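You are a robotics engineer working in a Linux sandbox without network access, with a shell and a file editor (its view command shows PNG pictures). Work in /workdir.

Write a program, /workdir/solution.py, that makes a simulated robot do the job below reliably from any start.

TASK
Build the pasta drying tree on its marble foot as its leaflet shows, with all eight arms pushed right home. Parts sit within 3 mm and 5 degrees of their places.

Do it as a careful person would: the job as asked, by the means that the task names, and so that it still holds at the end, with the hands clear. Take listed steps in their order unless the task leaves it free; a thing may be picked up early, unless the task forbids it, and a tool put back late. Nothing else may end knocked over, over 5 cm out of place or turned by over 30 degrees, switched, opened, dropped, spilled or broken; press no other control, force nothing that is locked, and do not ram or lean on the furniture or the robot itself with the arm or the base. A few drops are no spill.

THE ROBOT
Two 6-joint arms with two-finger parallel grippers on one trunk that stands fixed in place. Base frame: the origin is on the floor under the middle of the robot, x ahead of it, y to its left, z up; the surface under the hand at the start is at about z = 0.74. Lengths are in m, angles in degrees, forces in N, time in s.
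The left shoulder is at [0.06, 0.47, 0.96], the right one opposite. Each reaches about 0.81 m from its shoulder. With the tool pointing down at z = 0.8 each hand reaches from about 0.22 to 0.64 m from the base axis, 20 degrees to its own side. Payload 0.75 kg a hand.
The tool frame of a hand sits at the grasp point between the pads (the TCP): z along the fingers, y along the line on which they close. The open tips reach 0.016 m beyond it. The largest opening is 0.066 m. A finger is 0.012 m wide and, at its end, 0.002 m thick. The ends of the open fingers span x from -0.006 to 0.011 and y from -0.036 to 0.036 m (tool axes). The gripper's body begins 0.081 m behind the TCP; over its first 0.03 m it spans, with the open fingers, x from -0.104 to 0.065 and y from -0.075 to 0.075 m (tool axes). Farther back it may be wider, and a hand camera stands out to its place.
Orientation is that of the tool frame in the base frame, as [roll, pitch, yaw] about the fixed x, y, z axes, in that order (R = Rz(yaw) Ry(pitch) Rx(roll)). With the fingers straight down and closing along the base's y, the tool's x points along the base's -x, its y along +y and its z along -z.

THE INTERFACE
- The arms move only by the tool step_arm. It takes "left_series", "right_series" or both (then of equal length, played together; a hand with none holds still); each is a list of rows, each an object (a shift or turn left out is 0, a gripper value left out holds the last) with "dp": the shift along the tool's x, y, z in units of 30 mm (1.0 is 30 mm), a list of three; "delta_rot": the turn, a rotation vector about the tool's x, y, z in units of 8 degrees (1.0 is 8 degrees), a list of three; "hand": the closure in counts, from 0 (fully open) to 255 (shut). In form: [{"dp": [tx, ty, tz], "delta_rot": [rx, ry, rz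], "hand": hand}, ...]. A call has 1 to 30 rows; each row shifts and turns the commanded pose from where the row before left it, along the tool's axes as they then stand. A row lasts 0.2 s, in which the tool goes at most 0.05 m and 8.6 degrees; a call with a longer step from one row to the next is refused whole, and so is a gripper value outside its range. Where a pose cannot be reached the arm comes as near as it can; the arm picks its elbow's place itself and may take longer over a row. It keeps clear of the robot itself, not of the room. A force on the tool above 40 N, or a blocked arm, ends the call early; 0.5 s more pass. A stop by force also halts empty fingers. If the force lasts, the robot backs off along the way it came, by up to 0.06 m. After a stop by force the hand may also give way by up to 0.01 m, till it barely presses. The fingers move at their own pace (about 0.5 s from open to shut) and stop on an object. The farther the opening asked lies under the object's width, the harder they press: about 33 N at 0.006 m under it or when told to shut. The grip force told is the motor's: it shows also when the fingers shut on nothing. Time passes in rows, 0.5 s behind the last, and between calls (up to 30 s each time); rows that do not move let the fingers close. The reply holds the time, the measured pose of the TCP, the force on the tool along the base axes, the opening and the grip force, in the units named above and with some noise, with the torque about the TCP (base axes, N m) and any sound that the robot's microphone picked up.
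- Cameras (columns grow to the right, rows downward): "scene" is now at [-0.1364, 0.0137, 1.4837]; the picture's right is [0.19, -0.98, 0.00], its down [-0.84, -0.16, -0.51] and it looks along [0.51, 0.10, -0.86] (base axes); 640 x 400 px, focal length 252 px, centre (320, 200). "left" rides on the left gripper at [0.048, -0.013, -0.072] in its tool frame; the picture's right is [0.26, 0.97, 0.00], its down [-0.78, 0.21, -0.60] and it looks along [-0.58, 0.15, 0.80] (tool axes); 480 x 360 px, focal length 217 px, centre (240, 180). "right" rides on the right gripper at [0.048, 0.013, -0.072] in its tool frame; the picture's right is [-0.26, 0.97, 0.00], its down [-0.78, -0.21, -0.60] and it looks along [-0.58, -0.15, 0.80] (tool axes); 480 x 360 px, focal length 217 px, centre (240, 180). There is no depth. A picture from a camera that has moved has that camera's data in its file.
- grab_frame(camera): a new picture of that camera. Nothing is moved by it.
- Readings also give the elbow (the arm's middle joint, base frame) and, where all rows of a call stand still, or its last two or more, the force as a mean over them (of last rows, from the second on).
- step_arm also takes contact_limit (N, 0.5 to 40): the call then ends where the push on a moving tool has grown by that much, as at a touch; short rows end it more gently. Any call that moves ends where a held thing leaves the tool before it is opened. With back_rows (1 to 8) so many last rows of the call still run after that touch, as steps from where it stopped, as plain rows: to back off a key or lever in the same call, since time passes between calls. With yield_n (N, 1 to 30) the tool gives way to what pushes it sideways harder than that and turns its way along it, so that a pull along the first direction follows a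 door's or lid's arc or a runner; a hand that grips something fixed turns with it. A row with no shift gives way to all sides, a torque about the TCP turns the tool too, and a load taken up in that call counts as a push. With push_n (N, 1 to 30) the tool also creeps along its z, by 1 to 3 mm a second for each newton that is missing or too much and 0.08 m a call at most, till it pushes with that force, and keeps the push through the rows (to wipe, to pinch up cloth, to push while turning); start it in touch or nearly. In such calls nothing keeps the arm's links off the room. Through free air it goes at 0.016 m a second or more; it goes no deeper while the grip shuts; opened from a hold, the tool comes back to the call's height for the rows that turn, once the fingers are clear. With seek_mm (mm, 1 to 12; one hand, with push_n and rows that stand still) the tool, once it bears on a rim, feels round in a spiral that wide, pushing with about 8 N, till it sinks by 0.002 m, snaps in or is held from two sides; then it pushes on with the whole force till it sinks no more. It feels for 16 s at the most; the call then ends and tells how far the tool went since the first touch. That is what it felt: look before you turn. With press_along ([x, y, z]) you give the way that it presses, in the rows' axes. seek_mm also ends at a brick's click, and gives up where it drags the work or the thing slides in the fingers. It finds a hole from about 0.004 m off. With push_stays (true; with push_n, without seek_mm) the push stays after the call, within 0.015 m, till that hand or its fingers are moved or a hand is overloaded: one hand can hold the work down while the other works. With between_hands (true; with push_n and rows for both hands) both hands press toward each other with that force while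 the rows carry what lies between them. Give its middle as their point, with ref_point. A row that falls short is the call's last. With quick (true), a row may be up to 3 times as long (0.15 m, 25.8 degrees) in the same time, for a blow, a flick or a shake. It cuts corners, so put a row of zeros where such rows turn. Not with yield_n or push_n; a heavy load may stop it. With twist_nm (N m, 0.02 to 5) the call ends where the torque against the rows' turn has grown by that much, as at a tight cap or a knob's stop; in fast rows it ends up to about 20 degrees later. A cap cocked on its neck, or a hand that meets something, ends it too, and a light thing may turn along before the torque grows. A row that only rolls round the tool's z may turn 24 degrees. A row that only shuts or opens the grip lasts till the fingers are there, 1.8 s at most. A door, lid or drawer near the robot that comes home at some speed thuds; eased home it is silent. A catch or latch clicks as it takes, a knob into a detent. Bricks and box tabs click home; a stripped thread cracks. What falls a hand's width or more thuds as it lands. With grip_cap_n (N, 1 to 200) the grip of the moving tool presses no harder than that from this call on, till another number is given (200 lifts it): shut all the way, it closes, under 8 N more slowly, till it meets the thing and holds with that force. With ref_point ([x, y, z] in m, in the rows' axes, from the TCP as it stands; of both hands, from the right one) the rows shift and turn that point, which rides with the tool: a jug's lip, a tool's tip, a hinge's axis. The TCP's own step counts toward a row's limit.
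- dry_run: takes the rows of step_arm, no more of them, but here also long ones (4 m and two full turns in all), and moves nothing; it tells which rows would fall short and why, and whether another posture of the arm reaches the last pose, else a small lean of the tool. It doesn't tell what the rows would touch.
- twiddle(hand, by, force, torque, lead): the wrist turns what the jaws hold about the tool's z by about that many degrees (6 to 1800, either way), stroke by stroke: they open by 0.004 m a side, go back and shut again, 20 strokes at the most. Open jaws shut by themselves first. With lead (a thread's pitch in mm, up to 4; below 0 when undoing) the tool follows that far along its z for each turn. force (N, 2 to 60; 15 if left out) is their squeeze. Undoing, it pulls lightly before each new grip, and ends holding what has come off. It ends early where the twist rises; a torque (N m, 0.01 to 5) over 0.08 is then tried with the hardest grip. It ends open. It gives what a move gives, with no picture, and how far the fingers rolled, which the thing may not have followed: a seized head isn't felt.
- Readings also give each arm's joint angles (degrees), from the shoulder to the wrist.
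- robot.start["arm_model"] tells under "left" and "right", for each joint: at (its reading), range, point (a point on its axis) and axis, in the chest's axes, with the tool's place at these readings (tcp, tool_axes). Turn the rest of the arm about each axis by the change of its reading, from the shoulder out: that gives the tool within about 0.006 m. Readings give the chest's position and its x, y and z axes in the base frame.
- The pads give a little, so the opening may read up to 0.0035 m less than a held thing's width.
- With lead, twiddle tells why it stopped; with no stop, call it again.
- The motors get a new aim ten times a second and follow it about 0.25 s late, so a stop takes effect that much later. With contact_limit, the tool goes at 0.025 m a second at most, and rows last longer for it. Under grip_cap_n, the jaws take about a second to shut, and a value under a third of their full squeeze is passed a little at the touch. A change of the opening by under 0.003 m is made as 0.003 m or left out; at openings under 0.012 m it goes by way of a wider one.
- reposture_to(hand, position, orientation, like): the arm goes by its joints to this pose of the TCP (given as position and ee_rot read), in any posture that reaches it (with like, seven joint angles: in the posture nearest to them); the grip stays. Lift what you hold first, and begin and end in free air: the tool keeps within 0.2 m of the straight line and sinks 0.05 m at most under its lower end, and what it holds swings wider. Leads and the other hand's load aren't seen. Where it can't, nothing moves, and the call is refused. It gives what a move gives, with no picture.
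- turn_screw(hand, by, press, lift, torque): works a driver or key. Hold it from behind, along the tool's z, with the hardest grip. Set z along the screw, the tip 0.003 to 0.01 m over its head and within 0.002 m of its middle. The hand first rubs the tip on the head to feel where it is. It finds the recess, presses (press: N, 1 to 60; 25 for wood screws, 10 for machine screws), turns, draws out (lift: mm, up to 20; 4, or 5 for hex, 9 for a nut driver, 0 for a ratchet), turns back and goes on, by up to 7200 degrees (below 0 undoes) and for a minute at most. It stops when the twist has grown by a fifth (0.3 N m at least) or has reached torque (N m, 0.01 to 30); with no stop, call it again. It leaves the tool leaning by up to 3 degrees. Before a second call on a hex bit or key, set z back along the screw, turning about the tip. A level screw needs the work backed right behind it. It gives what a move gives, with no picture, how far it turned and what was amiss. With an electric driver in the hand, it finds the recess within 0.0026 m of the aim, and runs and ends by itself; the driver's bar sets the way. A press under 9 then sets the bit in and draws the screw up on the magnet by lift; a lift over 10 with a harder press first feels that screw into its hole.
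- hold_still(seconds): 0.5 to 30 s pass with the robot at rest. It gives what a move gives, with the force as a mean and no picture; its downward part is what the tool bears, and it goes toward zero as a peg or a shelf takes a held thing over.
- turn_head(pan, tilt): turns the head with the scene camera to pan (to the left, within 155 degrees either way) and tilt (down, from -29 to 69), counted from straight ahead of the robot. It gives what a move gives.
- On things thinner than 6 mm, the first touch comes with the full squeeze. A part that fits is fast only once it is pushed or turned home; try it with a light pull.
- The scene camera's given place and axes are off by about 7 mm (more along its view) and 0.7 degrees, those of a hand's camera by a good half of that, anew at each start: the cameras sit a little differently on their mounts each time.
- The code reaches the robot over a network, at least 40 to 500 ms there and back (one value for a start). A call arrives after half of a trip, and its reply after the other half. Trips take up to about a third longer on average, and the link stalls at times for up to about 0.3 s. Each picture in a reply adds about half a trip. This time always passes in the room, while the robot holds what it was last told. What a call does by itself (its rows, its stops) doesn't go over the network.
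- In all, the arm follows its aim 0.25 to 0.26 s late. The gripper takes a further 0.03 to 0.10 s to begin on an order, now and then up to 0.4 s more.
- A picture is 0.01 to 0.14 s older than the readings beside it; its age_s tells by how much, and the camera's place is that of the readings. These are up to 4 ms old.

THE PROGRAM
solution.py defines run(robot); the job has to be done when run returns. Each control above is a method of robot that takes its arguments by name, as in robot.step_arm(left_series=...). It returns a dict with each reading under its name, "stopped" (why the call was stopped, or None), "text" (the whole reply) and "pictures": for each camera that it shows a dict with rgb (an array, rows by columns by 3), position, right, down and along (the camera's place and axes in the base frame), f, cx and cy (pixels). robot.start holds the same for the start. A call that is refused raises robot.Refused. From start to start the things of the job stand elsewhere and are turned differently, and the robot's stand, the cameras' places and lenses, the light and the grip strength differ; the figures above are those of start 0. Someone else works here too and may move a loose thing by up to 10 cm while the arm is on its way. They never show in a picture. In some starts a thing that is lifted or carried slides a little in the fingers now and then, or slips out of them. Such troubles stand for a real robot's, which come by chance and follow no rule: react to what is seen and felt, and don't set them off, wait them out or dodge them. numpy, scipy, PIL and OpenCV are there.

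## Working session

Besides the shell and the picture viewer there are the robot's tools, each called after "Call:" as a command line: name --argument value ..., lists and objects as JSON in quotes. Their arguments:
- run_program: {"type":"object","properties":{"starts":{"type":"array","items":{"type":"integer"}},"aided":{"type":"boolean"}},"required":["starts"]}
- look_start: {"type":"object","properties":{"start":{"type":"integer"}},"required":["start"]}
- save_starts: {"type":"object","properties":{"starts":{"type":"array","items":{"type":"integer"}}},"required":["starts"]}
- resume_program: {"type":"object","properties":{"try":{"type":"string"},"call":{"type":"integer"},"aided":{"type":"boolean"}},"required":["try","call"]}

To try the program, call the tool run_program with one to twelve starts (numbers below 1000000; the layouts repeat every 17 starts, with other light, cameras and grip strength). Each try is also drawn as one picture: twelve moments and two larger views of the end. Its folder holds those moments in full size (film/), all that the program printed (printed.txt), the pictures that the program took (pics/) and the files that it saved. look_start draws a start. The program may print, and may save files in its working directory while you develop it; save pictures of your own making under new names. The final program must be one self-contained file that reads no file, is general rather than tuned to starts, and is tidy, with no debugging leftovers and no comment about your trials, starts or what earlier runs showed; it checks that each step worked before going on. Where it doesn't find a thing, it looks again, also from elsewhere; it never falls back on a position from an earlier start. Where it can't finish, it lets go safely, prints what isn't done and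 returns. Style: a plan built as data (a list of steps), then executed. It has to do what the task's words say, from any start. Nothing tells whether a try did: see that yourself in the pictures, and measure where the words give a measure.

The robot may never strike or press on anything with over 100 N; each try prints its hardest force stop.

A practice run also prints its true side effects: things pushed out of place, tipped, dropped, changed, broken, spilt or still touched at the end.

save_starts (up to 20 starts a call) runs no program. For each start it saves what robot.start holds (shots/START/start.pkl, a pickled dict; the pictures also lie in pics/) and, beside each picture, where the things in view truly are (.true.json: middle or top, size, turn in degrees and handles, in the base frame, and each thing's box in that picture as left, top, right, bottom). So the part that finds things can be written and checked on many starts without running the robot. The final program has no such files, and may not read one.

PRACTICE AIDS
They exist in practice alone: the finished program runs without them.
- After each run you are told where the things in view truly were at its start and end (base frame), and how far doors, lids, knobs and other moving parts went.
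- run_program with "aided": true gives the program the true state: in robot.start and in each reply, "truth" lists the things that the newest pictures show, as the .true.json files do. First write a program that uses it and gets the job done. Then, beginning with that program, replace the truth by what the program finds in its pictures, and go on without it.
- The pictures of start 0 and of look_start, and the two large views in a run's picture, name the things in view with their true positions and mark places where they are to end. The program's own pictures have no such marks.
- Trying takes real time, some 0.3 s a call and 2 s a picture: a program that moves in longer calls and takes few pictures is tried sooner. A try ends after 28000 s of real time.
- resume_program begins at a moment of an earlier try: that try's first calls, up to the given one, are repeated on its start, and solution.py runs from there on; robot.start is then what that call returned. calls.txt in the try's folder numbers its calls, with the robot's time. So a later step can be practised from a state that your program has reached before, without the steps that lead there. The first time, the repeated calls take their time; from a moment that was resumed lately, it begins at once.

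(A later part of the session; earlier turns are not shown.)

```bash
cd /workdir; wc -l src/*.py; cat tools/lg.sh; tools/lg.sh 038_start214 0 70 260
```

```text
   131 src/10_geometry.py
   170 src/20_shapes.py
   154 src/30_view.py
   242 src/40_belief.py
   287 src/45_sight.py
   168 src/50_arm.py
    91 src/55_space.py
   196 src/60_cell.py
   230 src/70_hands.py
   348 src/75_build.py
    56 src/80_plan.py
  2073 total
#!/bin/bash
# lg.sh run from to
sed 's/dq10.*off/off/; s/  */ /g' /workdir/runs/$1/log.txt | grep -v "settle" | awk -F'[][ ]' -v a=$2 -v b=$3 '$2>=a && $2<=b' | cut -c1-${4:-150}
[2 2s] pic 1 left
[2 2s] calibrate left True [ 44.6 -10.2 -71.4]
[5 5s] pic 2 right
[5 5s] calibrate right True [ 47.5 10.6 -66.1]
[8 8s] pic 3 scene
[10 13s] pic 4 left
[10 13s] ident foot OK 0.97/117 [596.7 87. 740. ]
[10 13s] ident column NO 0.93/131 [539.4 216.8 739.8]
[10 13s] ident arm 1 NO 0.65/83 [541.2 199.6 761. ]
[10 13s] ident arm 1 NO 0.66/83 [541.2 199.6 761. ]
[10 13s] ident arm 1 NO 0.66/83 [541.2 199.6 761.1]
[10 13s] ident arm 1 NO 0.65/83 [541.2 199.6 761. ]
[10 13s] ident arm 1 NO 0.65/83 [541.2 199.6 761. ]
[10 13s] ident arm 1 NO 0.65/83 [541.2 199.6 761. ]
[12 17s] pic 5 left
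[12 17s] ident column OK 0.92/225 [541.8 216.4 740. ]
[12 17s] ident spacer OK 0.91/180 [594.5 308.9 740. ]
[12 17s] ident teal hub OK 0.86/193 [687.1 381. 740. ]
[14 21s] pic 6 left
[14 21s] track foot OK 0.97/116 [-0.5 0.5 -0.5 0. 0.1 -0.2]
[14 21s] track column OK 0.97/246 [-0.1 0.6 0.1 0. 0.1 0.6]
[14 21s] track spacer OK 0.89/196 [ 0.2 -0.1 0.2 0.1 -0.1 -0.2]
[14 21s] ident dark hub OK 0.85/196 [430.2 98.6 740. ]
[16 26s] pic 7 left
[16 26s] track teal hub OK 0.82/297 [ 1.4 -0.3 0.9 -0. -0.2 0.2]
[16 26s] ident finial OK 0.90/99 [488.3 406.4 740. ]
[19 41s] pic 8 right
[19 41s] ident arm 1 OK 0.96/177 [ 567.1 -269.2 761. ]
[19 41s] ident arm 2 OK 0.89/168 [ 632.9 -287.2 761. ]
[19 41s] ident arm 3 OK 0.87/177 [ 597.4 -280.6 761. ]
[19 41s] ident arm 4 OK 0.97/170 [ 530.3 -263. 761. ]
[19 41s] ident arm 5 OK 0.83/141 [ 707.2 -304.9 761. ]
[19 41s] ident arm 6 OK 0.89/143 [ 670.6 -295.5 761. ]
[19 41s] ident arm 7 OK 0.99/179 [ 496.3 -257. 761. ]
[19 41s] ident arm 8 NO 1.00/123 [ 462.3 -250.4 762.3]
[19 41s] ident arm 8 NO 0.85/87 [ 454.6 -283.1 762. ]
[21 50s] pic 9 right
[21 50s] track arm 1 OK 0.89/175 [-0. -0.5 -0.2 0.6 -0.1 -0. ]
[21 50s] track arm 2 OK 0.92/131 [-0.2 0. 0.8 0.1 -0.4 0.2]
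[21 50s] track arm 3 OK 0.90/136 [ 0.1 0.1 0. 0.1 -0.1 0. ]
[21 50s] track arm 4 OK 0.90/177 [-0.4 -1. -0.2 0.2 -0.3 0. ]
[21 50s] track arm 5 OK 0.78/118 0.82/120 [ 0.4 -0.1 -0.3 0. 0.1 -0. ]
[21 50s] track arm 6 OK 0.89/125 [ 0.7 0.4 -0.3 0.1 0. 0.1]
[21 50s] track arm 7 OK 0.96/177 [ 0. 0.6 -0.3 0. -0.1 -0.2]
[21 50s] ident arm 8 OK 0.98/163 [ 458. -252. 761.]
[21 50s] track foot OK 0.89/115 [ 8.2 2.9 5.9 0.3 -0.5 -0. ]
[21 50s] workplace [500. 70. 740.] foot [592.4 83.1 740. ] table [380. 760. 760.]
[21 50s] ## done: find the parts
[24 61s] pic 10 left
[24 61s] track dark hub OK 0.95/239 [ 2. 4.3 -0.8 0.5 -0.1 0.2]
[26 64s] pic 11 left
[26 64s] track dark hub OK 0.96/238 [-0. 0.3 0.4 0. 0. 0. ]
[32 73s] GRASPED left dark hub (0,) w 55.4 tilt 35 [ 0.8 0. 0.3 -0. 0. -0. ] q [-56. 39. 98. 62. 31. -96.]
[33 75s] SET DOWN dark hub [430. 300. 740.]
[36 87s] pic 12 left
[36 87s] track dark hub OK 0.93/189 0.93/189 [ 0.1 0.1 0.3 0.2 -0.2 0.2]
[38 91s] push left [ 3.2 -1.4 4.8 -0.6 -0.1 0.3] F [-15.1 4.3 13.4] other [0. 0. 0.] off 
[42 96s] pic 13 left
[42 96s] track dark hub OK 0.95/243 [ 0.3 -0.9 1.4 0.1 -0. -0.2]
[42 96s] ## done: make room for the tree
[42 96s] workplace [500. 70. 740.] foot [592.6 83.2 740. ] table [380. 760. 760.]
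[46 110s] pic 14 left
[46 110s] track foot OK 0.99/89 [-0.4 -0.7 0.4 0.1 -0.1 0.4]
[48 113s] pic 15 left
[48 113s] track foot NO 0.08/82 0.11/81 [592.6 83.2 740. ]
[48 113s] track teal hub OK 0.89/138 [ 1.2 -0. 0.5 0.1 -0. -0. ]
[48 113s] ## trouble (bring the foot within reach): the foot was not seen where it should be
[50 118s] pic 16 left
[50 118s] track column OK 0.93/156 [-0.1 -0.1 -0.1 0.1 0.1 -0. ]
[52 124s] pic 17 scene
[54 129s] pic 18 left
[54 129s] track column OK 0.87/203 [0.3 1.3 0.3 0. 0. 0.4]
[54 129s] track spacer OK 0.99/110 [ 0.5 -0.1 0.3 0.1 -0.1 -0. ]
[54 129s] track teal hub OK 0.84/197 [ 0.3 -0.1 -0.3 -0. 0. -0. ]
[56 133s] pic 19 left
[56 133s] track column OK 0.86/190 [-0.1 -0.7 0.6 -0.1 -0.1 0.1]
[56 133s] track dark hub OK 0.80/147 [ 2.2 0.9 -0.2 0.3 -0.5 -0.1]
[56 133s] track spacer OK 0.93/187 [ 0.3 0. 0.3 -0. -0.1 0. ]
[56 133s] track finial OK 0.78/126 0.81/126 [-0. -0.4 -0.3 -0. -0. -0. ]
[58 136s] pic 20 left
[58 136s] track spacer OK 0.90/127 [ 0.7 -1.1 0.9 -0.2 -0.1 0.2]
[58 136s] track teal hub OK 0.86/280 [ 0.3 0.1 0.5 0.1 -0.1 -0.1]
[60 140s] pic 21 left
[60 140s] track column OK 0.99/209 [-0.3 1.5 -0.5 0.3 0.1 -0. ]
[60 140s] track dark hub OK 0.86/218 [-0.2 -0.1 -0.3 -0.2 0.3 -0.1]
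[60 140s] track finial OK 0.82/142 [ 0.1 0.1 -0. 0. -0. -0.4]
[62 145s] pic 22 left
[62 145s] track column OK 0.96/228 [-0.1 -1.2 0.7 -0. 0.1 0.2]
[62 145s] track spacer OK 0.91/89 [ 0.1 0.2 0.2 -0. 0. 0. ]
[62 145s] track teal hub OK 0.93/259 [ 0. 0. 0.3 0.1 -0.1 -0. ]
[64 149s] pic 23 left
[64 149s] track column OK 0.96/282 [-0.1 -0.2 -0.1 0. 0.1 0. ]
[64 149s] track arm 2 OK 0.90/147 [12.3 -4.1 1.1 -0.1 -0. -0.3]
[64 149s] track arm 3 OK 0.70/105 0.69/122 [-0.6 0.4 0.2 -0. -0. -0.1]
[64 149s] track arm 5 OK 0.60/182 0.66/107 [ 1.8 1.2 -0.9 0.1 0. 0.5]
[64 149s] track arm 6 OK 0.80/182 [-0.4 -0.5 0.3 -0. -0. 0.4]
[66 153s] pic 24 left
[66 153s] track column OK 0.93/197 [ 0.4 0.9 -0.1 0.2 0.1 -0.5]
[69 164s] pic 25 right
[69 164s] track arm 1 OK 0.88/117 [-2.4 -0.6 -1.8 0.4 0.2 -0.3]
[69 164s] track arm 4 OK 0.85/157 [ 0.3 0.1 -0.2 0.1 -0.1 -0.1]
[69 164s] track arm 7 OK 0.92/178 [-0.4 -0.1 0.3 0.1 -0.1 0.1]
[69 164s] track arm 8 OK 0.95/177 [-0.1 -0.3 -0.1 0.1 -0. 0.1]
```

```bash
cd /workdir; cat src/75_build.py src/80_plan.py
```

```text
# ---------------------------------------------------------------- building

SPAN = 0.16  # the radius that the fitted arms sweep


class Builder(Handler):
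    """The steps of the job. The left hand stacks, turns and holds the tree; the right one fits the arms."""

    def __init__(self, robot):
        super().__init__(robot)
        self.workplace = None

    def survey(self):
        """Calibrates the cameras, finds the table and all parts, and chooses where to build."""
        for arm in self.arms if self.table is None else ():
            for y in (0.3, 0.2, 0.38):
                arm.reset(pointing([0.3, y * arm.sign, 1.06], 0, 0))
                arm.grip(0.066)
                if self.calibrate(arm):
                    break
            arm.reset(arm.parked)
        view = self.overview()
        self.table = self.table or Table(view)
        for part in self.parts.values():
            while part.parent is None:
                self.seek(part, view)
        if self.track(view, self.foot):
            self.table = Table(view)
        arms = [part.world() for part in self.parts.values() if part.is_arm]
        axis = np.linalg.svd([T[:3, 2] for T in arms])[2][0]
        self.table.rack = frame(about_z(heading(axis)), [*np.mean(arms, axis=0)[:2, 3], TABLE])
        self.workplace = self.best_workplace()

    def small_parts(self):
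        return [part for part in self.loose() if part is not self.foot and not part.is_arm]

    def best_workplace(self, shunned=()):
        """Where both hands reach the tree well and its arms can swing round; the foot's own place if that will do."""
        spots = np.vstack([self.foot.at, self.table.spots(0.01, 0.09)])
        rack = from_segment(spots, *carry(self.table.rack, [[0, -0.125, 0], [0, 0.125, 0]]))
        faults = np.array([self.left.distance(spots) - 0.6, self.right.distance(spots) - 0.71, 0.21 - rack,
                           spots[:, 0] + SPAN + 0.02 - min(self.table.backs), 0.085 - self.table.inset(spots)])
        drag = np.linalg.norm(spots - self.foot.at, axis=1)
        crowd = sum(ramp(np.linalg.norm(spots - part.at, axis=1), 0.2, 0.12) for part in self.small_parts())
        crowd += sum(12 * ramp(np.linalg.norm(spots - part.at, axis=1), 0.25, 0.05) for part in shunned)
        brink = ramp(spots[:, 0] - self.table.front, 0.14, 0.08)  # an arm that slips here may fall off the table
        return spots[(20 * faults.clip(0).sum(0) + drag + 0.1 * (drag > 0) + 0.08 * crowd + 0.06 * brink).argmin()]

    def canopy(self):
        """Points all over the room that the tree and its lower arms will take."""
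        rings = [(0.03, z) for z in np.arange(0, 0.3, 0.02)] + [(r, 0.18) for r in np.arange(SPAN, 0.03, -0.02)]
        return np.array([self.workplace + level(a) * r + UP * z for r, z in rings for a in range(0, 360, 8)])

    def in_the_way(self):
        """The small parts that the foot would run into, or that could not be taken from under the arms."""
        for part in self.small_parts():
            lane = from_segment(part.at, self.foot.at, self.workplace)
            if lane < min(0.095 + part.shape.radius, np.linalg.norm(part.at - self.foot.at) - 2 * MM):
                yield part
            elif part.name not in ("column", "dark hub") and np.linalg.norm(part.at - self.workplace) < 0.26:
                choice = self.choose(self.left, part, [part.world()], [self.canopy()])
                if choice is None or choice.cost > 5:
                    yield part

    def fitter(self, part):
        return self.right if part.is_arm else self.left

    def berths(self, part, arm):
        """Free spots on the table that this hand reaches, away from the tree and handy for fitting; the best first."""
        spots = self.table.spots(0.02, 0.09 if part.is_arm else 0.05)
        spots = spots[np.maximum(arm.distance(spots), self.fitter(part).distance(spots)) < 0.67]
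        others = np.vstack([carry(other.world(), other.skin[::3]) for other in self.known([part])])
        room = np.linalg.norm(spots[:, None, :2] - others[:, :2], axis=2).min(1) - HALF_ARM * part.is_arm
        room = np.minimum(room, from_segment(spots, self.foot.at, self.workplace) - 0.075)
        faults = np.array([0.08 - room, 0.23 - np.linalg.norm(spots - self.workplace, axis=1),
                           abs(self.fitter(part).distance(spots) - 0.42) - 0.12,
                           spots[:, 0] + 0.12 - min(self.table.backs)])
        cost = 10 * faults.clip(0).sum(0) + 0.3 * np.linalg.norm(spots - part.at, axis=1)
        chosen = []
        for k in np.argsort(cost):
            if room[k] > 0.045 and len(chosen) < 3 and all(np.linalg.norm(spots[k] - spot) > 0.05 for spot in chosen):
                chosen.append(spots[k])
        return chosen

    def resting_poses(self, part, arm):
        """Lists of poses to put a part down in: standing, else lying across the left hand's way, else as it is."""
        spots, yaws, R = self.berths(part, arm), range(0, 360, 30), part.world()[:3, :3]
        if not part.is_arm:
            for spot in spots:
                yield [frame(about_z(yaw), spot) for yaw in yaws]
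        for spot in spots:
            lying = product(yaws, (0,)) if part.is_arm else product((-90, 90), range(0, 360, 90))
            yield [frame(about_z(self.left.bearing(spot) + turn) @ about_y(90) @ about_z(face),
                         spot + UP * max(part.width / 2, 8 * MM)) for turn, face in lying]
        for spot in spots:
            yield [frame(about_z(yaw) @ R, spot - UP * (part.skin @ R[2]).min()) for yaw in yaws]

    def move_aside(self, part):
        """Moves a loose part to a free spot, with whichever hand can."""
        places = zip_longest(*(self.resting_poses(part, arm) for arm in self.arms), fillvalue=[])
        for skews, lists in product(((0,), (-15, 15, -30, 30, 45)), places):
            options = [(self.choose(arm, part, poses, skews=skews), arm, poses)
                       for arm, poses in zip(self.arms, lists) if poses]
            options = [(choice.cost + 5 * (arm.load is not None) + 8 * (arm is not self.fitter(part)), choice, arm, poses)
                       for choice, arm, poses in options if choice]
            if options:
                _, choice, arm, destinations = min(options, key=lambda option: option[0])
                if arm.load:
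                    self.empty(arm)
                    return self.move_aside(part)
                self.pick(arm, part, choice)
                self.put_down(arm, destinations)
                return True
        return False

    def empty(self, arm, but=None):
        """Frees a hand: of the tree where it is, of a loose part at a free spot."""
        part = arm.load
        if part is None or part is but:
            return
        if part.host or part is self.foot:
            return self.let_go(arm)
        self.put_down(arm, [part.origin @ shift(0, 0, slide * MM) for slide in (0, -10, 10, -20, 20) if part.is_arm])

    def put_down(self, arm, preferred):
        """Puts the held part down in one of the preferred poses, else at a free spot, else where it came from."""
        part, space = arm.load, Space(self, arm, arm.load.opening)
        for destinations in filter(len, (preferred, *self.resting_poses(part, arm), [part.origin])):
            cost, T = self.easiest(arm, space, destinations)
            if cost < np.inf:
                return self.set_down(arm, T)
        raise Trouble(f"there is no place to put the {part.name} down")

    def easiest(self, arm, space, destinations):
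        """The cost of the best of these poses for the held part, and that pose."""
        tools = [T @ inverse(arm.load.T) for T in destinations]
        costs = [arm.strain(T) + self.squeeze(space, T) for T in tools]
        return min(costs), destinations[int(np.argmin(costs))]

    def fetch(self, arm, part, destinations):
        """Picks up a loose part so that it can be brought to one of the destinations, or makes that easier."""
        for side in (40, -40) if part.askew else ():
            self.inspect(part, side)
        choice = self.choose(arm, part, destinations)
        if choice is None and not part.askew:
            self.inspect(part, 0)
            choice = self.choose(arm, part, destinations)
        if choice:
            return self.pick(arm, part, choice)
        near = sorted((other for other in self.loose() if other is not self.foot and (other is part or not other.is_arm)),
                      key=lambda other: np.linalg.norm(other.at - part.at))
        moved = any(self.move_aside(other) for other in near if np.linalg.norm(other.at - part.at) < 0.2)
        if not (moved or self.make_way(part)):
            self.mislay(part)
        raise Trouble(f"the {part.name} could not be taken as it lay")

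    def make_way(self, part):
        """Walks the tree away from a part that it screens from both hands, while it is low enough not to tip."""
        hub = self.parts["dark hub"]
        if not hub.home or self.parts["teal hub"].host or np.linalg.norm(part.at - self.foot.at) > 0.25:
            return False
        for arm in self.arms:
            self.empty(arm)
        self.workplace = self.best_workplace([part])
        for other in list(self.in_the_way()):
            if other is not part:
                self.move_aside(other)
        self.hold(hub)
        for _ in range(5):
            if np.linalg.norm(self.foot.at - self.workplace) > 0.01:
                self.turn(hub, 60, 0.02)
                self.turn(hub, -60, 0.02)
        self.turn(hub, PLAY)
        self.square_up(hub.name)
        return True

    def make_room(self):
        for part in self.parts.values():
            if part.parent is None and not part.is_arm:
                self.seek(part)
        for arm in self.arms:
            self.empty(arm, self.foot)
        for part in list(self.in_the_way()):
            if not self.move_aside(part):
                self.workplace = self.best_workplace()

    def bring_foot(self):
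        """Slides the foot, which is too heavy to lift, to the workplace by its tenon."""
        foot = self.foot
        for arm in self.arms:
            self.empty(arm)
        if foot.parent is None:
            self.seek(foot)
        if np.linalg.norm(foot.at - self.workplace) > 0.012:
            self.workplace = self.best_workplace()
            self.make_room()
        if np.linalg.norm(foot.at - self.workplace) > 0.012:
            ends = [frame(about_z(turn) @ foot.world()[:3, :3], self.workplace) for turn in (0, -20, 20)]
            choices = [(self.choose(arm, foot, ends), arm) for arm in self.arms]
            choice, arm = min(choices, key=lambda entry: entry[0].cost if entry[0] else np.inf)
            if choice is None:
                raise Trouble("neither hand can slide the foot")
            self.grasp(arm, foot, choice.grasp)
            for _ in range(3):
                if np.linalg.norm(foot.at - self.workplace) > 0.007:
                    lead = unit(self.workplace - foot.at) * 5 * MM
                    arm.glide(shift(lead) @ choice.destination, 0.006, foot.T)
            self.let_go(arm)
            self.park(self.right)
        for side in (20, -20):
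            self.park(self.right)
            self.confirm(self.left, foot, self.peer(self.left, foot.at + UP * 0.03, side, 0.06))

    def fit(self, arm, part, host, seats):
        """Fits a part at one of these seats of host, lets go, and sees that it is home."""
        self.empty(arm, part)
        if part.host is None:
            if part.misses >= MISSES:
                self.empty(arm)
                part.misses = 0
            if part.parent is None:
                self.seek(part)
            destinations = [host.world() @ seat for seat in seats]
            if arm.load is None:
                self.fetch(arm, part, destinations)
            cost, T = self.easiest(arm, Space(self, arm, part.opening), destinations)
            if cost == np.inf:
                self.empty(arm)
                raise Trouble(f"the {part.name} lay awkwardly in the hand")
            self.enter(arm, host, next(seat for seat, there in zip(seats, destinations) if there is T))
        else:
            if arm.load is None:
                choice = self.choose(arm, part, [part.world()])
                if choice is None:
                    raise Trouble(f"the {part.name} is out of the hand's reach")
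                self.grasp(arm, part, choice.grasp)
            self.press(arm)
        self.let_go(arm)
        if self.proud(arm, part) > (2.2 + 1.5 * part.presses) * MM:
            part.presses += 1
            raise Trouble(f"the {part.name} is not quite home")
        part.home = True

    def stack(self, name, host_name):
        part, host = self.parts[name], self.parts[host_name]
        self.empty(self.right)
        self.park(self.right)
        self.fit(self.left, part, host, host.top_seats())

    def turn(self, hub, degrees, stride=0.0):
        """Turns the whole tree by the held hub, upright over its foot, and shifts it by up to stride toward the
        workplace; slowly, since rattling works the arms loose."""
        foot, below = self.foot, hub.below()
        way = self.workplace - foot.at
        drift = unit(way) * min(np.linalg.norm(way), stride)
        at = foot.at + drift + UP * (sum(part.shape.height for part in below) - 1.5 * MM)
        try:
            self.left.glide(frame(about_z(heading(hub.world()[:3, 0]) + degrees), at), 0.004, hub.T)
        finally:
            if hub.parent is self.left.tool and abs(degrees) > 6:
                hub.blur(hub.axial(0, 4))
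                for part in below[1:]:
                    part.reseat()
                foot.T = foot.T @ frame(about_z(heading(hub.offset()[:3, 0])))
                foot.blur(spread([4 + stride / MM / 2] * 2 + [0], [0, 0, 5]))
                hub.rejoin()

    def stroke(self, hub, degrees):
        """Takes the hub anew by two flats without holes, and turns it clockwise by this much into the holding pose."""
        side = self.left.bearing(self.foot.at) - 45 + degrees - heading(hub.world()[:3, 0])

        def grasp(tilt):
            return pointing(UP * 0.028, side, tilt) @ inverse(PAD)

        tilt = min((30, 35, 40, 45), key=lambda tilt: abs(tilt - 40) / 10 + sum(
            self.left.strain(hub.world() @ frame(about_z(turn)) @ grasp(tilt)) for turn in (0, -degrees)))
        self.grasp(self.left, hub, grasp(tilt), looks=(0.055,))
        if abs(degrees) > 6:
            self.turn(hub, -degrees - 2 * PLAY, 5 * MM * (abs(degrees) > 26))
            self.turn(hub, PLAY)
        self.check_load(self.left, self.picture(self.left))

    def fitted_arms(self, hub):
        return [part for part in self.parts.values() if part.is_arm and part.host is hub]

    def to_turn(self, hub, seat):
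        """How far the tree must turn clockwise for this hole to face the right hand."""
        return wrap(heading((hub.world() @ seat)[:3, 2]) - self.left.bearing(self.foot.at) + 90 - 160) + 160

    def present(self, hub):
        """Turns and holds the tree with a hole that wants an arm toward the right hand; gives its seat and its arm."""
        for _ in range(5):
            holes = [(seat, next((part for part in self.fitted_arms(hub) if np.allclose(part.seat, seat)), None))
                     for seat in hub.hole_seats()]
            seat, part = min((hole for hole in holes if not (hole[1] and hole[1].home)),
                             key=lambda hole: self.to_turn(hub, hole[0]))
            if self.left.load is hub and self.to_turn(hub, seat) < 18:
                return seat, part
            if self.right.load and self.right.load.host:
                self.let_go(self.right)
            self.empty(self.left)
            degrees = self.to_turn(hub, seat)
            self.stroke(hub, degrees if degrees < 112 else (degrees - 22) % 90 + 22)
        raise Trouble(f"no hole of the {hub.name} comes round")

    def next_arm(self, destination):
        """The spare arm to fit next. One that has fallen may lie on the others, so it is sought and taken first."""
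        spare = [part for part in self.parts.values() if part.is_arm and part.host is None]
        lost = [part for part in spare if part.parent is None]
        if lost == spare or not all(part.sought for part in lost):
            for part in lost:
                part.sought = True
            self.seek(lost[0])
        spare = sorted((part for part in spare if part.parent),
                       key=lambda part: (not part.askew, self.right.distance(part.at)))
        return next((part for part in spare if self.choose(self.right, part, [destination])), spare[0])

    def fit_arm(self, hub_name, _):
        hub = self.parts[hub_name]
        seat, part = self.present(hub)
        self.fit(self.right, part or self.right.load or self.next_arm(hub.world() @ seat), hub, [seat])

    def hold(self, hub):
        """Takes the hub into the holding pose, by way of a clockwise turn."""
        self.park(self.right)
        if self.left.load is not hub:
            self.stroke(hub, wrap(self.to_turn(hub, hub.hole_seats()[0]) - 55, 90) + 55)

    def square_up(self, hub_name):
        """Turning leaves every tenon at one end of its play; turning back and forth shares that out."""
        hub = self.parts[hub_name]
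        self.hold(hub)
        joints = len(hub.below())
        self.turn(hub, PLAY * (2 * joints - 3))
        self.turn(hub, -PLAY * (joints - 2))
        self.let_go(self.left)
        self.confirm(self.left, hub)

    def withdraw(self):
        """Frees both hands and takes them clear, as far as that can be done."""
        for arm in self.arms:
            for action in (self.empty, self.park):
                try:
                    action(arm)
                except (Trouble, self.robot.Refused) as trouble:
                    print(trouble)


# -------------------------------------------------------------------- plan

Step = namedtuple("Step", "words action arguments")


def tier(hub):
    return [*(Step(f"push arm {n} of 4 home in the {hub}", Builder.fit_arm, (hub, n)) for n in range(1, 5)),
            Step(f"square up the tree under the {hub}", Builder.square_up, (hub,))]


PLAN = [
    Step("find the parts", Builder.survey, ()),
    Step("make room for the tree", Builder.make_room, ()),
    Step("bring the foot within reach", Builder.bring_foot, ()),
    Step("put the column on the foot", Builder.stack, ("column", "foot")),
    Step("put the dark hub on the column", Builder.stack, ("dark hub", "column")),
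    *tier("dark hub"),
    Step("put the spacer on the dark hub", Builder.stack, ("spacer", "dark hub")),
    Step("put the teal hub on the spacer", Builder.stack, ("teal hub", "spacer")),
    *tier("teal hub"),
    Step("put the finial on the teal hub", Builder.stack, ("finial", "teal hub")),
]
TRIES = 10


def holds(builder, step):
    """Whether what a finished step achieved is still so."""
    if step.action is Builder.bring_foot:
        in_place = np.linalg.norm(builder.foot.at - builder.workplace) < 0.04
        return builder.foot.parent is not None and (in_place or builder.parts["column"].home)
    if step.action is Builder.stack:
        return builder.parts[step.arguments[0]].home
    if step.action is Builder.fit_arm:
        return sum(part.home for part in builder.fitted_arms(builder.parts[step.arguments[0]])) >= step.arguments[1]
    return True


def run(robot):
    builder, finished, failures = Builder(robot), set(), Counter()
    while True:
        open_steps = [step for step in PLAN if step not in finished or not holds(builder, step)]
        if not open_steps or failures[open_steps[0]] >= TRIES:
            break
        step = open_steps[0]
        try:
            step.action(builder, *step.arguments)
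            finished.add(step)
            print("done:", step.words)
        except Exception as trouble:  # whatever stops a step, the hands must not be left holding something
            failures[step] += 1
            print(f"trouble ({step.words}): {trouble}")
    builder.withdraw()
    for step in open_steps:
        print("not done:", step.words)
```

```bash
cd /workdir; cat src/10_geometry.py src/20_shapes.py src/30_view.py
```

```text
from collections import Counter, namedtuple
from itertools import combinations, product, zip_longest

import cv2
import numpy as np
from scipy.sparse.csgraph import dijkstra
from scipy.spatial import ConvexHull

MM = 0.001
DEG = np.pi / 180
TABLE = 0.74
UP = np.array([0.0, 0.0, 1.0])


class Trouble(Exception):
    """A step did not work out."""


class Stopped(Trouble):
    """An arm met too much force."""


# ---------------------------------------------------------------- geometry

def unit(v):
    return v / (np.linalg.norm(v, axis=-1, keepdims=True) + 1e-15)


def spin(vector):
    """Rotation matrix of a rotation vector."""
    return cv2.Rodrigues(np.asarray(vector, float))[0]


def spin_of(R):
    """Rotation vector of a rotation matrix."""
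    half = np.array([R[2, 1] - R[1, 2], R[0, 2] - R[2, 0], R[1, 0] - R[0, 1]]) / 2
    return half if np.trace(R) > 2.9999 else cv2.Rodrigues(np.ascontiguousarray(R))[0].ravel()


def about_x(degrees):
    return spin([degrees * DEG, 0, 0])


def about_y(degrees):
    return spin([0, degrees * DEG, 0])


def about_z(degrees):
    return spin([0, 0, degrees * DEG])


def frame(R=np.eye(3), p=(0, 0, 0)):
    T = np.eye(4)
    T[:3, :3], T[:3, 3] = R, p
    return T


def shift(*p):
    return frame(p=np.ravel(p))


def inverse(T):
    return frame(T[:3, :3].T, -T[:3, :3].T @ T[:3, 3])


def carry(T, points):
    return np.asarray(points) @ T[:3, :3].T + T[:3, 3]


def nudge(T, twist):
    """T shifted, and turned about its own origin, along its parent's axes."""
    return frame(spin(twist[3:]) @ T[:3, :3], T[:3, 3] + twist[:3])


def gap(A, B):
    """The twist that nudges B into A."""
    return np.r_[A[:3, 3] - B[:3, 3], spin_of(A[:3, :3] @ B[:3, :3].T)]


def spatial(R, origin):
    """Maps a twist about origin, in the axes R, to one about the world's origin."""
    return np.block([[R, np.cross(origin, R.T).T], [np.zeros((3, 3)), R]])


def spread(mm, degrees):
    """Covariance of a pose with these deviations in place and turn."""
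    return np.diag(np.r_[np.ones(3) * mm * MM, np.ones(3) * degrees * DEG] ** 2)


def ramp(x, zero, one):
    return np.clip((x - zero) / (one - zero), 0, 1)


def heading(v):
    return np.arctan2(v[1], v[0]) / DEG


def level(degrees):
    return np.array([np.cos(degrees * DEG), np.sin(degrees * DEG), 0])


def wrap(degrees, period=360):
    return (degrees + period / 2) % period - period / 2


def slope_of(T):
    """The angle between a frame's z axis and its parent's."""
    return np.arccos(np.clip(T[2, 2], -1, 1)) / DEG


def pointing(p, azimuth, tilt):
    """Tool pose at p whose fingers close level and lean from straight down toward azimuth."""
    return frame(about_z(azimuth) @ about_y(-tilt) @ np.diag([-1.0, 1, -1]), p)


def from_segment(points, a, b):
    """Distance of points from the line segment between a and b."""
    along = np.clip((points - a) @ (b - a) / max((b - a) @ (b - a), 1e-12), 0, 1)
    return np.linalg.norm(points - a - np.multiply.outer(along, b - a), axis=-1)


def cuboid(*spans):
    return np.array(list(product(*spans))) * MM


def skin(hulls, pitch=7 * MM):
    """Points along the edges of convex hulls."""
    points = [np.linspace(hull[a], hull[b], int(np.linalg.norm(hull[a] - hull[b]) / pitch) + 2) for hull in hulls
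              for a, b in {pair for face in ConvexHull(hull).simplices for pair in combinations(sorted(face), 2)}]
    points = np.vstack([*hulls, *points])
    return points[np.unique(np.round(points / pitch), axis=0, return_index=True)[1]]


# ------------------------------------------------------------------ shapes

class Shape:
    """Convex solids about a z axis, with points along their edges."""

    def __init__(self, height, radius):
        self.height, self.radius = height * MM, radius * MM
        self.rows, self.solids, self.hulls, self.ball = [], [], [], None

    def edge(self, a, b, face1, face2, soft=False, pitch=2 * MM, margin=MM):
        """A soft edge shows only where it is part of the outline."""
        length = np.linalg.norm(b - a)
        count = max(1, round((length - 2 * margin) / pitch))
        for k in range(count):
            t = (margin + (length - 2 * margin) * (k + 0.5) / count) / length
            self.rows.append(np.r_[a + (b - a) * t, (b - a) / length, face1, face2, soft])

    def solid(self, normals, corners):
        self.solids.append((normals, (corners @ normals.T).max(0)))
        self.hulls.append(corners)

    def prism(self, sides, profile, soft=(), pitch=2 * MM):
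        """profile lists (radius, z) in mm from the bottom up; many sides make it round."""
        profile = np.array(profile) * MM
        angle = 2 * np.pi * np.arange(sides) / sides
        corner = np.c_[np.cos(angle + np.pi / sides), np.sin(angle + np.pi / sides)]
        corner /= np.cos(np.pi / sides) if sides <= 8 else 1
        rings = [np.c_[r * corner, np.full(sides, z)] for r, z in profile]
        walls = [unit(np.c_[dz * np.cos(angle), dz * np.sin(angle), np.full(sides, -dr)])
                 for dr, dz in np.diff(profile, axis=0)]
        faces = [np.tile(-UP, (sides, 1)), *walls, np.tile(UP, (sides, 1))]
        for j, ring in enumerate(rings):
            for i in range(sides):
                self.edge(ring[i - 1], ring[i], faces[j][i], faces[j + 1][i], j in soft, min(pitch, self.radius / 7),
                          MM if sides <= 8 else 0)
                if j < len(walls) and profile[j + 1, 1] - profile[j, 1] > 3 * MM:
                    self.edge(ring[i], rings[j + 1][i], walls[j][i], walls[j][(i + 1) % sides],
                              sides > 8, pitch)
        self.solid(np.vstack([*walls, UP, -UP]), np.vstack(rings))
        return self

    def tenon(self):
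        z = self.height / MM
        return self.prism(4, [(8, z), (8, z + 13.5), (6.5, z + 15)], soft=(2,))

    def socket(self):
        corners = [level(45 + 90 * k) * 8.3 * MM * 2 ** 0.5 for k in range(5)]
        for a, b in zip(corners, corners[1:]):
            self.edge(a, b, -UP, -UP)
        return self

    def holes(self, first):
        for out in (level(first + 90 * k) for k in range(4)):
            side = np.cross(UP, out)
            for a in np.arange(16) * np.pi / 8:
                point = out * self.radius + UP * HOLE_Z + HOLE_R * (np.cos(a) * side + np.sin(a) * UP)
                self.rows.append(np.r_[point, np.cos(a) * UP - np.sin(a) * side, out, out, False])
        return self

    def sphere(self, z, radius):
        self.ball = (UP * z, radius)
        k = np.arange(60) + 0.5
        rise, angle = 1 - k / 30, np.pi * (1 + 5 ** 0.5) * k
        normals = np.c_[np.sqrt(1 - rise ** 2)[:, None] * np.c_[np.cos(angle), np.sin(angle)], rise]
        self.solid(normals, UP * z + normals * radius * 0.97)
        return self

    def hides(self, eye, points, grow=0.0):
        """Which points lie behind this shape as seen from eye."""
        rays, hidden = points - eye, np.zeros(len(points), bool)
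        for normals, offsets in self.solids:
            rate = rays @ normals.T
            t = (offsets + grow - normals @ eye) / np.where(abs(rate) < 1e-12, 1e-12, rate)
            enter = np.where(rate < 0, t, 0).max(1).clip(0)
            leave = np.where(rate >= 0, t, 1).min(1).clip(None, 1)
            hidden |= (leave - enter) * np.linalg.norm(rays, axis=1) > 1.2 * MM
        return hidden

    def filling(self, grow):
        """Points spread over the shape's main body, grown or shrunk by this much."""
        corners = np.vstack(self.hulls if self.ball else self.hulls[:1])
        heights = np.linspace(corners[:, 2].min() - grow, corners[:, 2].max() + grow, 5 + int(self.height / 0.015))
        return np.array([level(45 * k) * (self.radius + grow) + UP * z for z in heights for k in range(8)])

    def outline(self, eye):
        """The edge points that show from eye, thinned where edges run toward it, and the edges' directions."""
        rows = self.rows = np.asarray(self.rows)
        sight = unit(eye - rows[:, :3])
        a, b = (sight * rows[:, 6:9]).sum(1), (sight * rows[:, 9:12]).sum(1)
        shown = np.where(rows[:, 12] > 0, a * b < 0, np.maximum(a, b) > 0.04)
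        across = np.sqrt(abs(1 - (sight * rows[:, 3:6]).sum(1) ** 2))
        rows = rows[shown & (across > 0.75 * (np.arange(len(rows)) * 0.618 % 1)), :6]
        if self.ball:
            centre, radius = self.ball
            toward, ratio = unit(eye - centre), radius / np.linalg.norm(eye - centre)
            u = unit(np.cross(toward, [0.01, 0, 1]))
            angle = np.arange(48)[:, None] * np.pi / 24
            out = np.cos(angle) * u + np.sin(angle) * np.cross(toward, u)
            rim = centre + radius * (toward * ratio + out * np.sqrt(1 - ratio ** 2))
            rows = np.vstack([rows, np.c_[rim, np.cross(toward, out)]])
        rows = rows[~self.hides(eye, rows[:, :3], -0.1 * MM)] if self.solids else rows
        return rows[:, :3], rows[:, 3:]


def block(sides, radius, height):
    return Shape(height, radius).prism(sides, [(radius, 0), (radius, height)]).socket()


HOLE_Z, HOLE_R, HOLE_DEPTH = 25 * MM, 6.1 * MM, 22 * MM
HALF_ARM = 75 * MM
TENON = 15 * MM
PLAY = 2.0  # degrees that a part can turn either way on its tenon
DROOP = 1.7  # degrees that an arm sinks in its hole


def turns(*degrees):
    return [frame(about_z(turn)) for turn in degrees]


# rests: the tilts at which it can lie on a table; likenesses: other poses in which it looks much the same;
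# grip: the height and the width at which it is gripped; first_hole: a hub's holes, in degrees from its tenon's faces
Kind = namedtuple("Kind", "shape colour rests likenesses grip first_hole", defaults=(None,))
KINDS = {
    "foot": Kind(Shape(26, 75).prism(64, [(75, 3), (75, 24), (73, 26)], (1, 2), 5 * MM).tenon(), "white", [0],
                 turns(*range(-40, 50, 8)), (41, 16)),
    "column": Kind(block(4, 17, 130).tenon(), "wood", [0, 79, 90, 101], [], (65, 34)),
    "dark hub": Kind(block(8, 28, 36).tenon().holes(45), "brown", [0, 90, 145, 180], turns(45), (24, 56), 45),
    "spacer": Kind(block(4, 17, 40).tenon(), "wood", [0, 90, 180], [], (25, 34)),
    "teal hub": Kind(block(8, 28, 36).tenon().holes(0), "teal", [0, 90, 145, 180], turns(45), (24, 56), 0),
    "finial": Kind(block(4, 17, 20).sphere(35 * MM, 18 * MM), "yellow", [0, 88], [], (16, 34)),
    "arm": Kind(Shape(150, 5).prism(20, [(3.6, -75), (5.1, -73.5), (5.1, 73.5), (3.6, 75)], (0, 1, 2, 3)), "wood",
                [77, 90], [shift(0, 0, slide * MM) for slide in range(-21, 22, 3)], (0, 10)),
}
RACK_HEIGHT = 21 * MM
RACK_BLOCKS = [cuboid((-50, 50), (-135, 135), (-50, 6)), cuboid((-50, -41), (-135, 135), (-50, 21)),
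               cuboid((41, 50), (-135, 135), (-50, 21))]
LYING = frame(about_y(90))
PAD = shift(-2 * MM, 0, 10 * MM)  # the middle of the finger pads, in the tool frame
APPROACH, LIFT = 75 * MM, 30 * MM  # the straight ways in to a grasp and up from it

# A finger in the tool frame (mm, y outward from its pad): its hulls, and the edges that its camera sees.
FINGER_HULLS = [
    np.array([[-3.3, 0, 17], [5, 0, 17], [6, 2.3, 17], [-3.3, 2.3, 17], [-26.5, 6.5, -49], [-26, 28, -49],
              [17.5, 6.2, -39.5], [17, 24.7, -34.7]]) * MM,
    np.array([[x, y, z] for x, z in ((-27, -49), (-27, -70), (18, -39), (24, -43), (27.5, -49), (27, -70))
              for y in (2.5 - z / 10, 31)]) * MM]
FINGER_EDGES = np.array([
    [[6.37, 2.32, 17.16], [17.01, 24.63, -34.67]], [[-3.08, 0.13, 16.7], [-26.54, 6.56, -49.13]],
    [[-3.08, 0.13, 16.7], [4.4, 0.08, 16.57]], [[0.22, 2.12, -0.85], [-19.35, 7.42, -55.51]],
    [[0.22, 2.12, -0.85], [9.1, 5.94, -42.89]]]) * MM


def both_fingers(points, width):
    return [(points + [0, width / 2, 0]) * [1, sign, 1] for sign in (1, -1)]


def finger_shape(width, edges=FINGER_EDGES):
    shape = Shape(0, 30)
    for a, b in np.concatenate(both_fingers(edges, width)):
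        shape.edge(a, b, [1, 0, 0], [0, 0, -1], pitch=2.5 * MM, margin=2.5 * MM)
    return shape


def hand_hulls(width):
    finger = [np.vstack([FINGER_HULLS[0], cuboid((-6, 11), (0, 2), (16,))]), FINGER_HULLS[1]]
    return [side for hull in finger for side in both_fingers(hull, width)] + [
        cuboid((-24, 24), (-75, 75), (-97, -66)), cuboid((24, 66), (-26, 26), (-95, -66)),
        cuboid((-106, -20), (-24, 24), (-135, -95)), cuboid((-35, 35), (-35, 35), (-235, -95))]


# ---------------------------------------------------------------- pictures

class Fit(namedtuple("Fit", "T share count information pull", defaults=(0.0, 0, None, None))):
    """A pose laid over a picture: of count visible edge points, this share was found in place."""

    @property
    def merit(self):
        return self.count * (self.share - 0.4)


class View:
    """A picture, with the means to lay shapes over its edges. Poses are in the camera's frame."""

    def __init__(self, picture, camera):
        self.rgb, self.f, self.camera = picture["rgb"], picture["f"], camera
        self.centre = np.array([picture["cx"], picture["cy"]]) - 0.5
        self.tones = cv2.GaussianBlur(self.rgb.astype(np.float32) + 40, (0, 0), 0.7)
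        self.free = np.ones(self.rgb.shape[:2], bool)
        self.glare = cv2.erode(self.rgb.min(2), np.ones((5, 5))) > 243  # no edge can show here
        self.slopes = self.colours = None
        self.chance = 0.52  # the share of a shape's edges that may be found where it is not

    def against(self, backdrop):
        """Leaves only the edges that an earlier picture from the same place did not have."""
        self.tones, self.chance = 150 * self.tones / backdrop.tones, 0.35
        return self

    def bears_out(self, fit, margin=0.0):
        return fit.count * (fit.share - self.chance) >= 7 and fit.share >= self.chance + margin

    def pixels(self, points):
        return points[..., :2] / np.maximum(points[..., 2:], 5 * MM) * self.f + self.centre

    def sample(self, image, pixels):
        """Values of image at pixels; 0 outside the picture."""
        at = np.round(pixels).astype(int)
        inside = ((at >= 3) & (at < np.array(self.free.shape[::-1]) - 3)).all(-1)
        return np.where(inside, image[at[..., 1] * inside, at[..., 0] * inside], 0)

    def on_plane(self, image, points):
        """Values of image at points given in the room."""
        return self.sample(image * self.free, self.pixels(carry(inverse(self.camera.world()), points)))

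    def colour(self, name, table_points):
        """How much each pixel looks like this colour, judged against the table top's own."""
        if self.colours is None:
            logs = np.log(cv2.GaussianBlur(self.rgb.astype(np.float32), (0, 0), 0.7) + 10)
            tints = logs[..., 0] - logs[..., 1], logs[..., 2] - logs[..., 1], logs[..., 1]
            seen = np.array([self.on_plane(tint, table_points) for tint in tints]).T
            seen = seen[(seen[:, 2] > 4.5) & (seen[:, 2] < np.log(260)) & (seen[:, 0] > -0.4)]
            if len(seen) > len(self.camera.tints):
                self.camera.tints = seen
            seen = self.camera.tints
            if len(seen) < 20:
                return np.zeros(self.free.shape)
            mint = np.median(seen[abs(seen[:, 0] - np.percentile(seen[:, 0], 20)) < 0.04], axis=0)
            red, blue, light = (tint - own for tint, own in zip(tints, mint))
            warm, yellow = ramp(red, 0.08, 0.16), -blue / np.maximum(red, 0.05)
            self.colours = {
                "table": ramp(np.maximum(abs(red), abs(blue)), 0.09, 0.05) * ramp(light, -1.1, -0.8),
                "white": np.maximum(ramp(abs(red - 0.14), 0.11, 0.07) * ramp(blue, -0.05, 0) * ramp(light, -0.7, -0.4),
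                                    self.rgb.min(2) > 245),
                "wood": warm * ramp(abs(yellow - 1.15), 0.95, 0.65) * ramp(light, -1.3, -0.9),
                "yellow": ramp(yellow, 1.7, 2.2) * ramp(blue, -0.2, -0.35),
                "brown": warm * ramp(light, -0.15, -0.3) * np.maximum(ramp(yellow, 0.65, 0.4), ramp(light, -0.9, -1.2)),
                "teal": ramp(red, -0.12, -0.22)}
        return self.colours[name]

    def cover(self, hulls, grow=0):
        """The part of the picture that these convex hulls fill."""
        mask = np.zeros(self.free.shape, np.uint8)
        for hull in hulls:
            if hull[:, 2].max() > 0.01:
                cv2.fillConvexPoly(mask, cv2.convexHull(np.round(self.pixels(hull)).astype(np.int32)), 1)
        return cv2.dilate(mask, cv2.getStructuringElement(cv2.MORPH_ELLIPSE, (2 * grow + 1,) * 2)) > 0

    def edges(self, shape, T, others=()):
        """The shape's visible edge points, their pixels and the edges' normals in the picture."""
        points, along = shape.outline(inverse(T)[:3, 3])
        points, along = carry(T, points), along @ T[:3, :3].T
        shown = (points[:, 2] > 0.02) & (self.sample(self.free, self.pixels(points)) > 0)
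        for other, there in others:
            back = inverse(there)
            shown[shown] = ~other.hides(back[:3, 3], carry(back, points[shown]), 0.8 * MM)
        points, along = points[shown], along[shown]
        pixels = self.pixels(points)
        tangent = unit(self.pixels(points + 1e-4 * along) - pixels)
        return points, pixels, np.c_[-tangent[:, 1], tangent[:, 0]]

    def match(self, pixels, normals, reach):
        """Offset and strength of the likeliest edge within reach of each pixel."""
        steps = np.arange(-reach - 1.5, reach + 1.51, 0.5)
        line = pixels[:, None] + steps[:, None] * normals[:, None]
        profile = 0
        for aside in (-1, 0, 1):
            at = (line + aside * normals[:, None, ::-1] * [1, -1]).astype(np.float32)
            profile += cv2.remap(self.tones, at, None, cv2.INTER_CUBIC, borderMode=cv2.BORDER_REPLICATE)
        profile *= 100 / profile.mean(1, keepdims=True)
        slope = np.linalg.norm(profile[:, 2:] - profile[:, :-2], axis=2)
        before, here, after = slope[:, :-2], slope[:, 1:-1], slope[:, 2:]
        offset = steps[2:-2] + 0.25 * np.clip((before - after) / np.minimum(before - 2 * here + after, -1e-6), -1, 1)
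        strength = np.where((here >= before) & (here > after), here, 0)
        best = np.arange(len(pixels)), (np.sqrt(strength) * np.exp(-0.8 * (offset / reach) ** 2)).argmax(1)
        return offset[best], strength[best]

    def fit(self, shape, T, expected, doubt, others=(), reaches=(5, 4, 3, 2.5, 2, 2)):
        """Refines T against the edges, given the pose expected with the covariance doubt."""
        prior = np.linalg.inv(doubt)
        for reach in reaches:
            points, pixels, normals = self.edges(shape, T, others)
            if len(points) < 12:
                return Fit(T)
            offset, strength = self.match(pixels, normals, reach)
            depth = points[:, 2:]
            rate = self.f * np.c_[normals / depth, -(normals * points[:, :2]).sum(1, keepdims=True) / depth ** 2]
            J = np.c_[rate, np.cross(points - T[:3, 3], rate)]
            trust = np.clip(strength / 12, 0, 1) * (strength > 2) / (0.3 * reach) ** 2
            step, pull = np.zeros(6), prior @ gap(expected, T)
            for width in (0.5, 0.5, 0.25, 0.25, 0.25):
                weight = trust / (1 + ((offset - J @ step) / (width * reach)) ** 2) ** 2
                information = J.T @ (J * weight[:, None])
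                step = np.linalg.solve(information + prior, J.T @ (weight * offset) + pull)
            T = nudge(T, step)
        rest = offset - J @ step
        found = (abs(rest) < 0.8) & (strength > 3)
        share = np.maximum(found, self.chance * self.sample(self.glare, pixels)).mean()
        return Fit(T, share, len(points), information, J.T @ (weight * rest))

    def search(self, shape, poses, span, others=()):
        """Slides each pose up to span pixels over the picture; returns them best first."""
        if self.slopes is None:
            soft = cv2.GaussianBlur(np.log(self.tones) * 100, (0, 0), 0.8)
            dx, dy = cv2.Sobel(soft, -1, 1, 0) / 8, cv2.Sobel(soft, -1, 0, 1) / 8
            maps = []
            for c, s, _ in (level(22.5 * k).astype(np.float32) for k in range(8)):
                across = (np.linalg.norm(dx * c + dy * s, axis=2) - np.linalg.norm(dy * c - dx * s, axis=2)).clip(0)
                across = np.where(self.free, across / (across + 5), 0.15).astype(np.float32)
                maps.append(cv2.GaussianBlur(cv2.dilate(across, np.ones((3, 3))), (0, 0), 1))
            self.slopes = np.pad(maps, ((0, 0), (60, 60), (60, 60)))
        span, found = int(min(span, 60)), []
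        for T in poses:
            points, pixels, normals = self.edges(shape, T, others)
            if len(points) < 12:
                continue
            kinds = np.round(np.arctan2(normals[:, 1], normals[:, 0]) * 8 / np.pi).astype(int) % 8
            score = sum(self.slopes[kind, y - span:y + span + 1, x - span:x + span + 1]
                        for kind, (x, y) in zip(kinds, np.round(pixels).astype(int) + 60)) / (len(points) + 15)
            down, right = np.array(np.unravel_index(score.argmax(), score.shape)) - span
            ray = points.mean(0) / points[:, 2].mean()
            swing = np.cross(unit(ray), unit(ray + np.array([right, down, 0]) / self.f))
            found.append((score.max(), frame(spin(swing)) @ T))
        return [T for _, T in sorted(found, key=lambda entry: -entry[0])]
```

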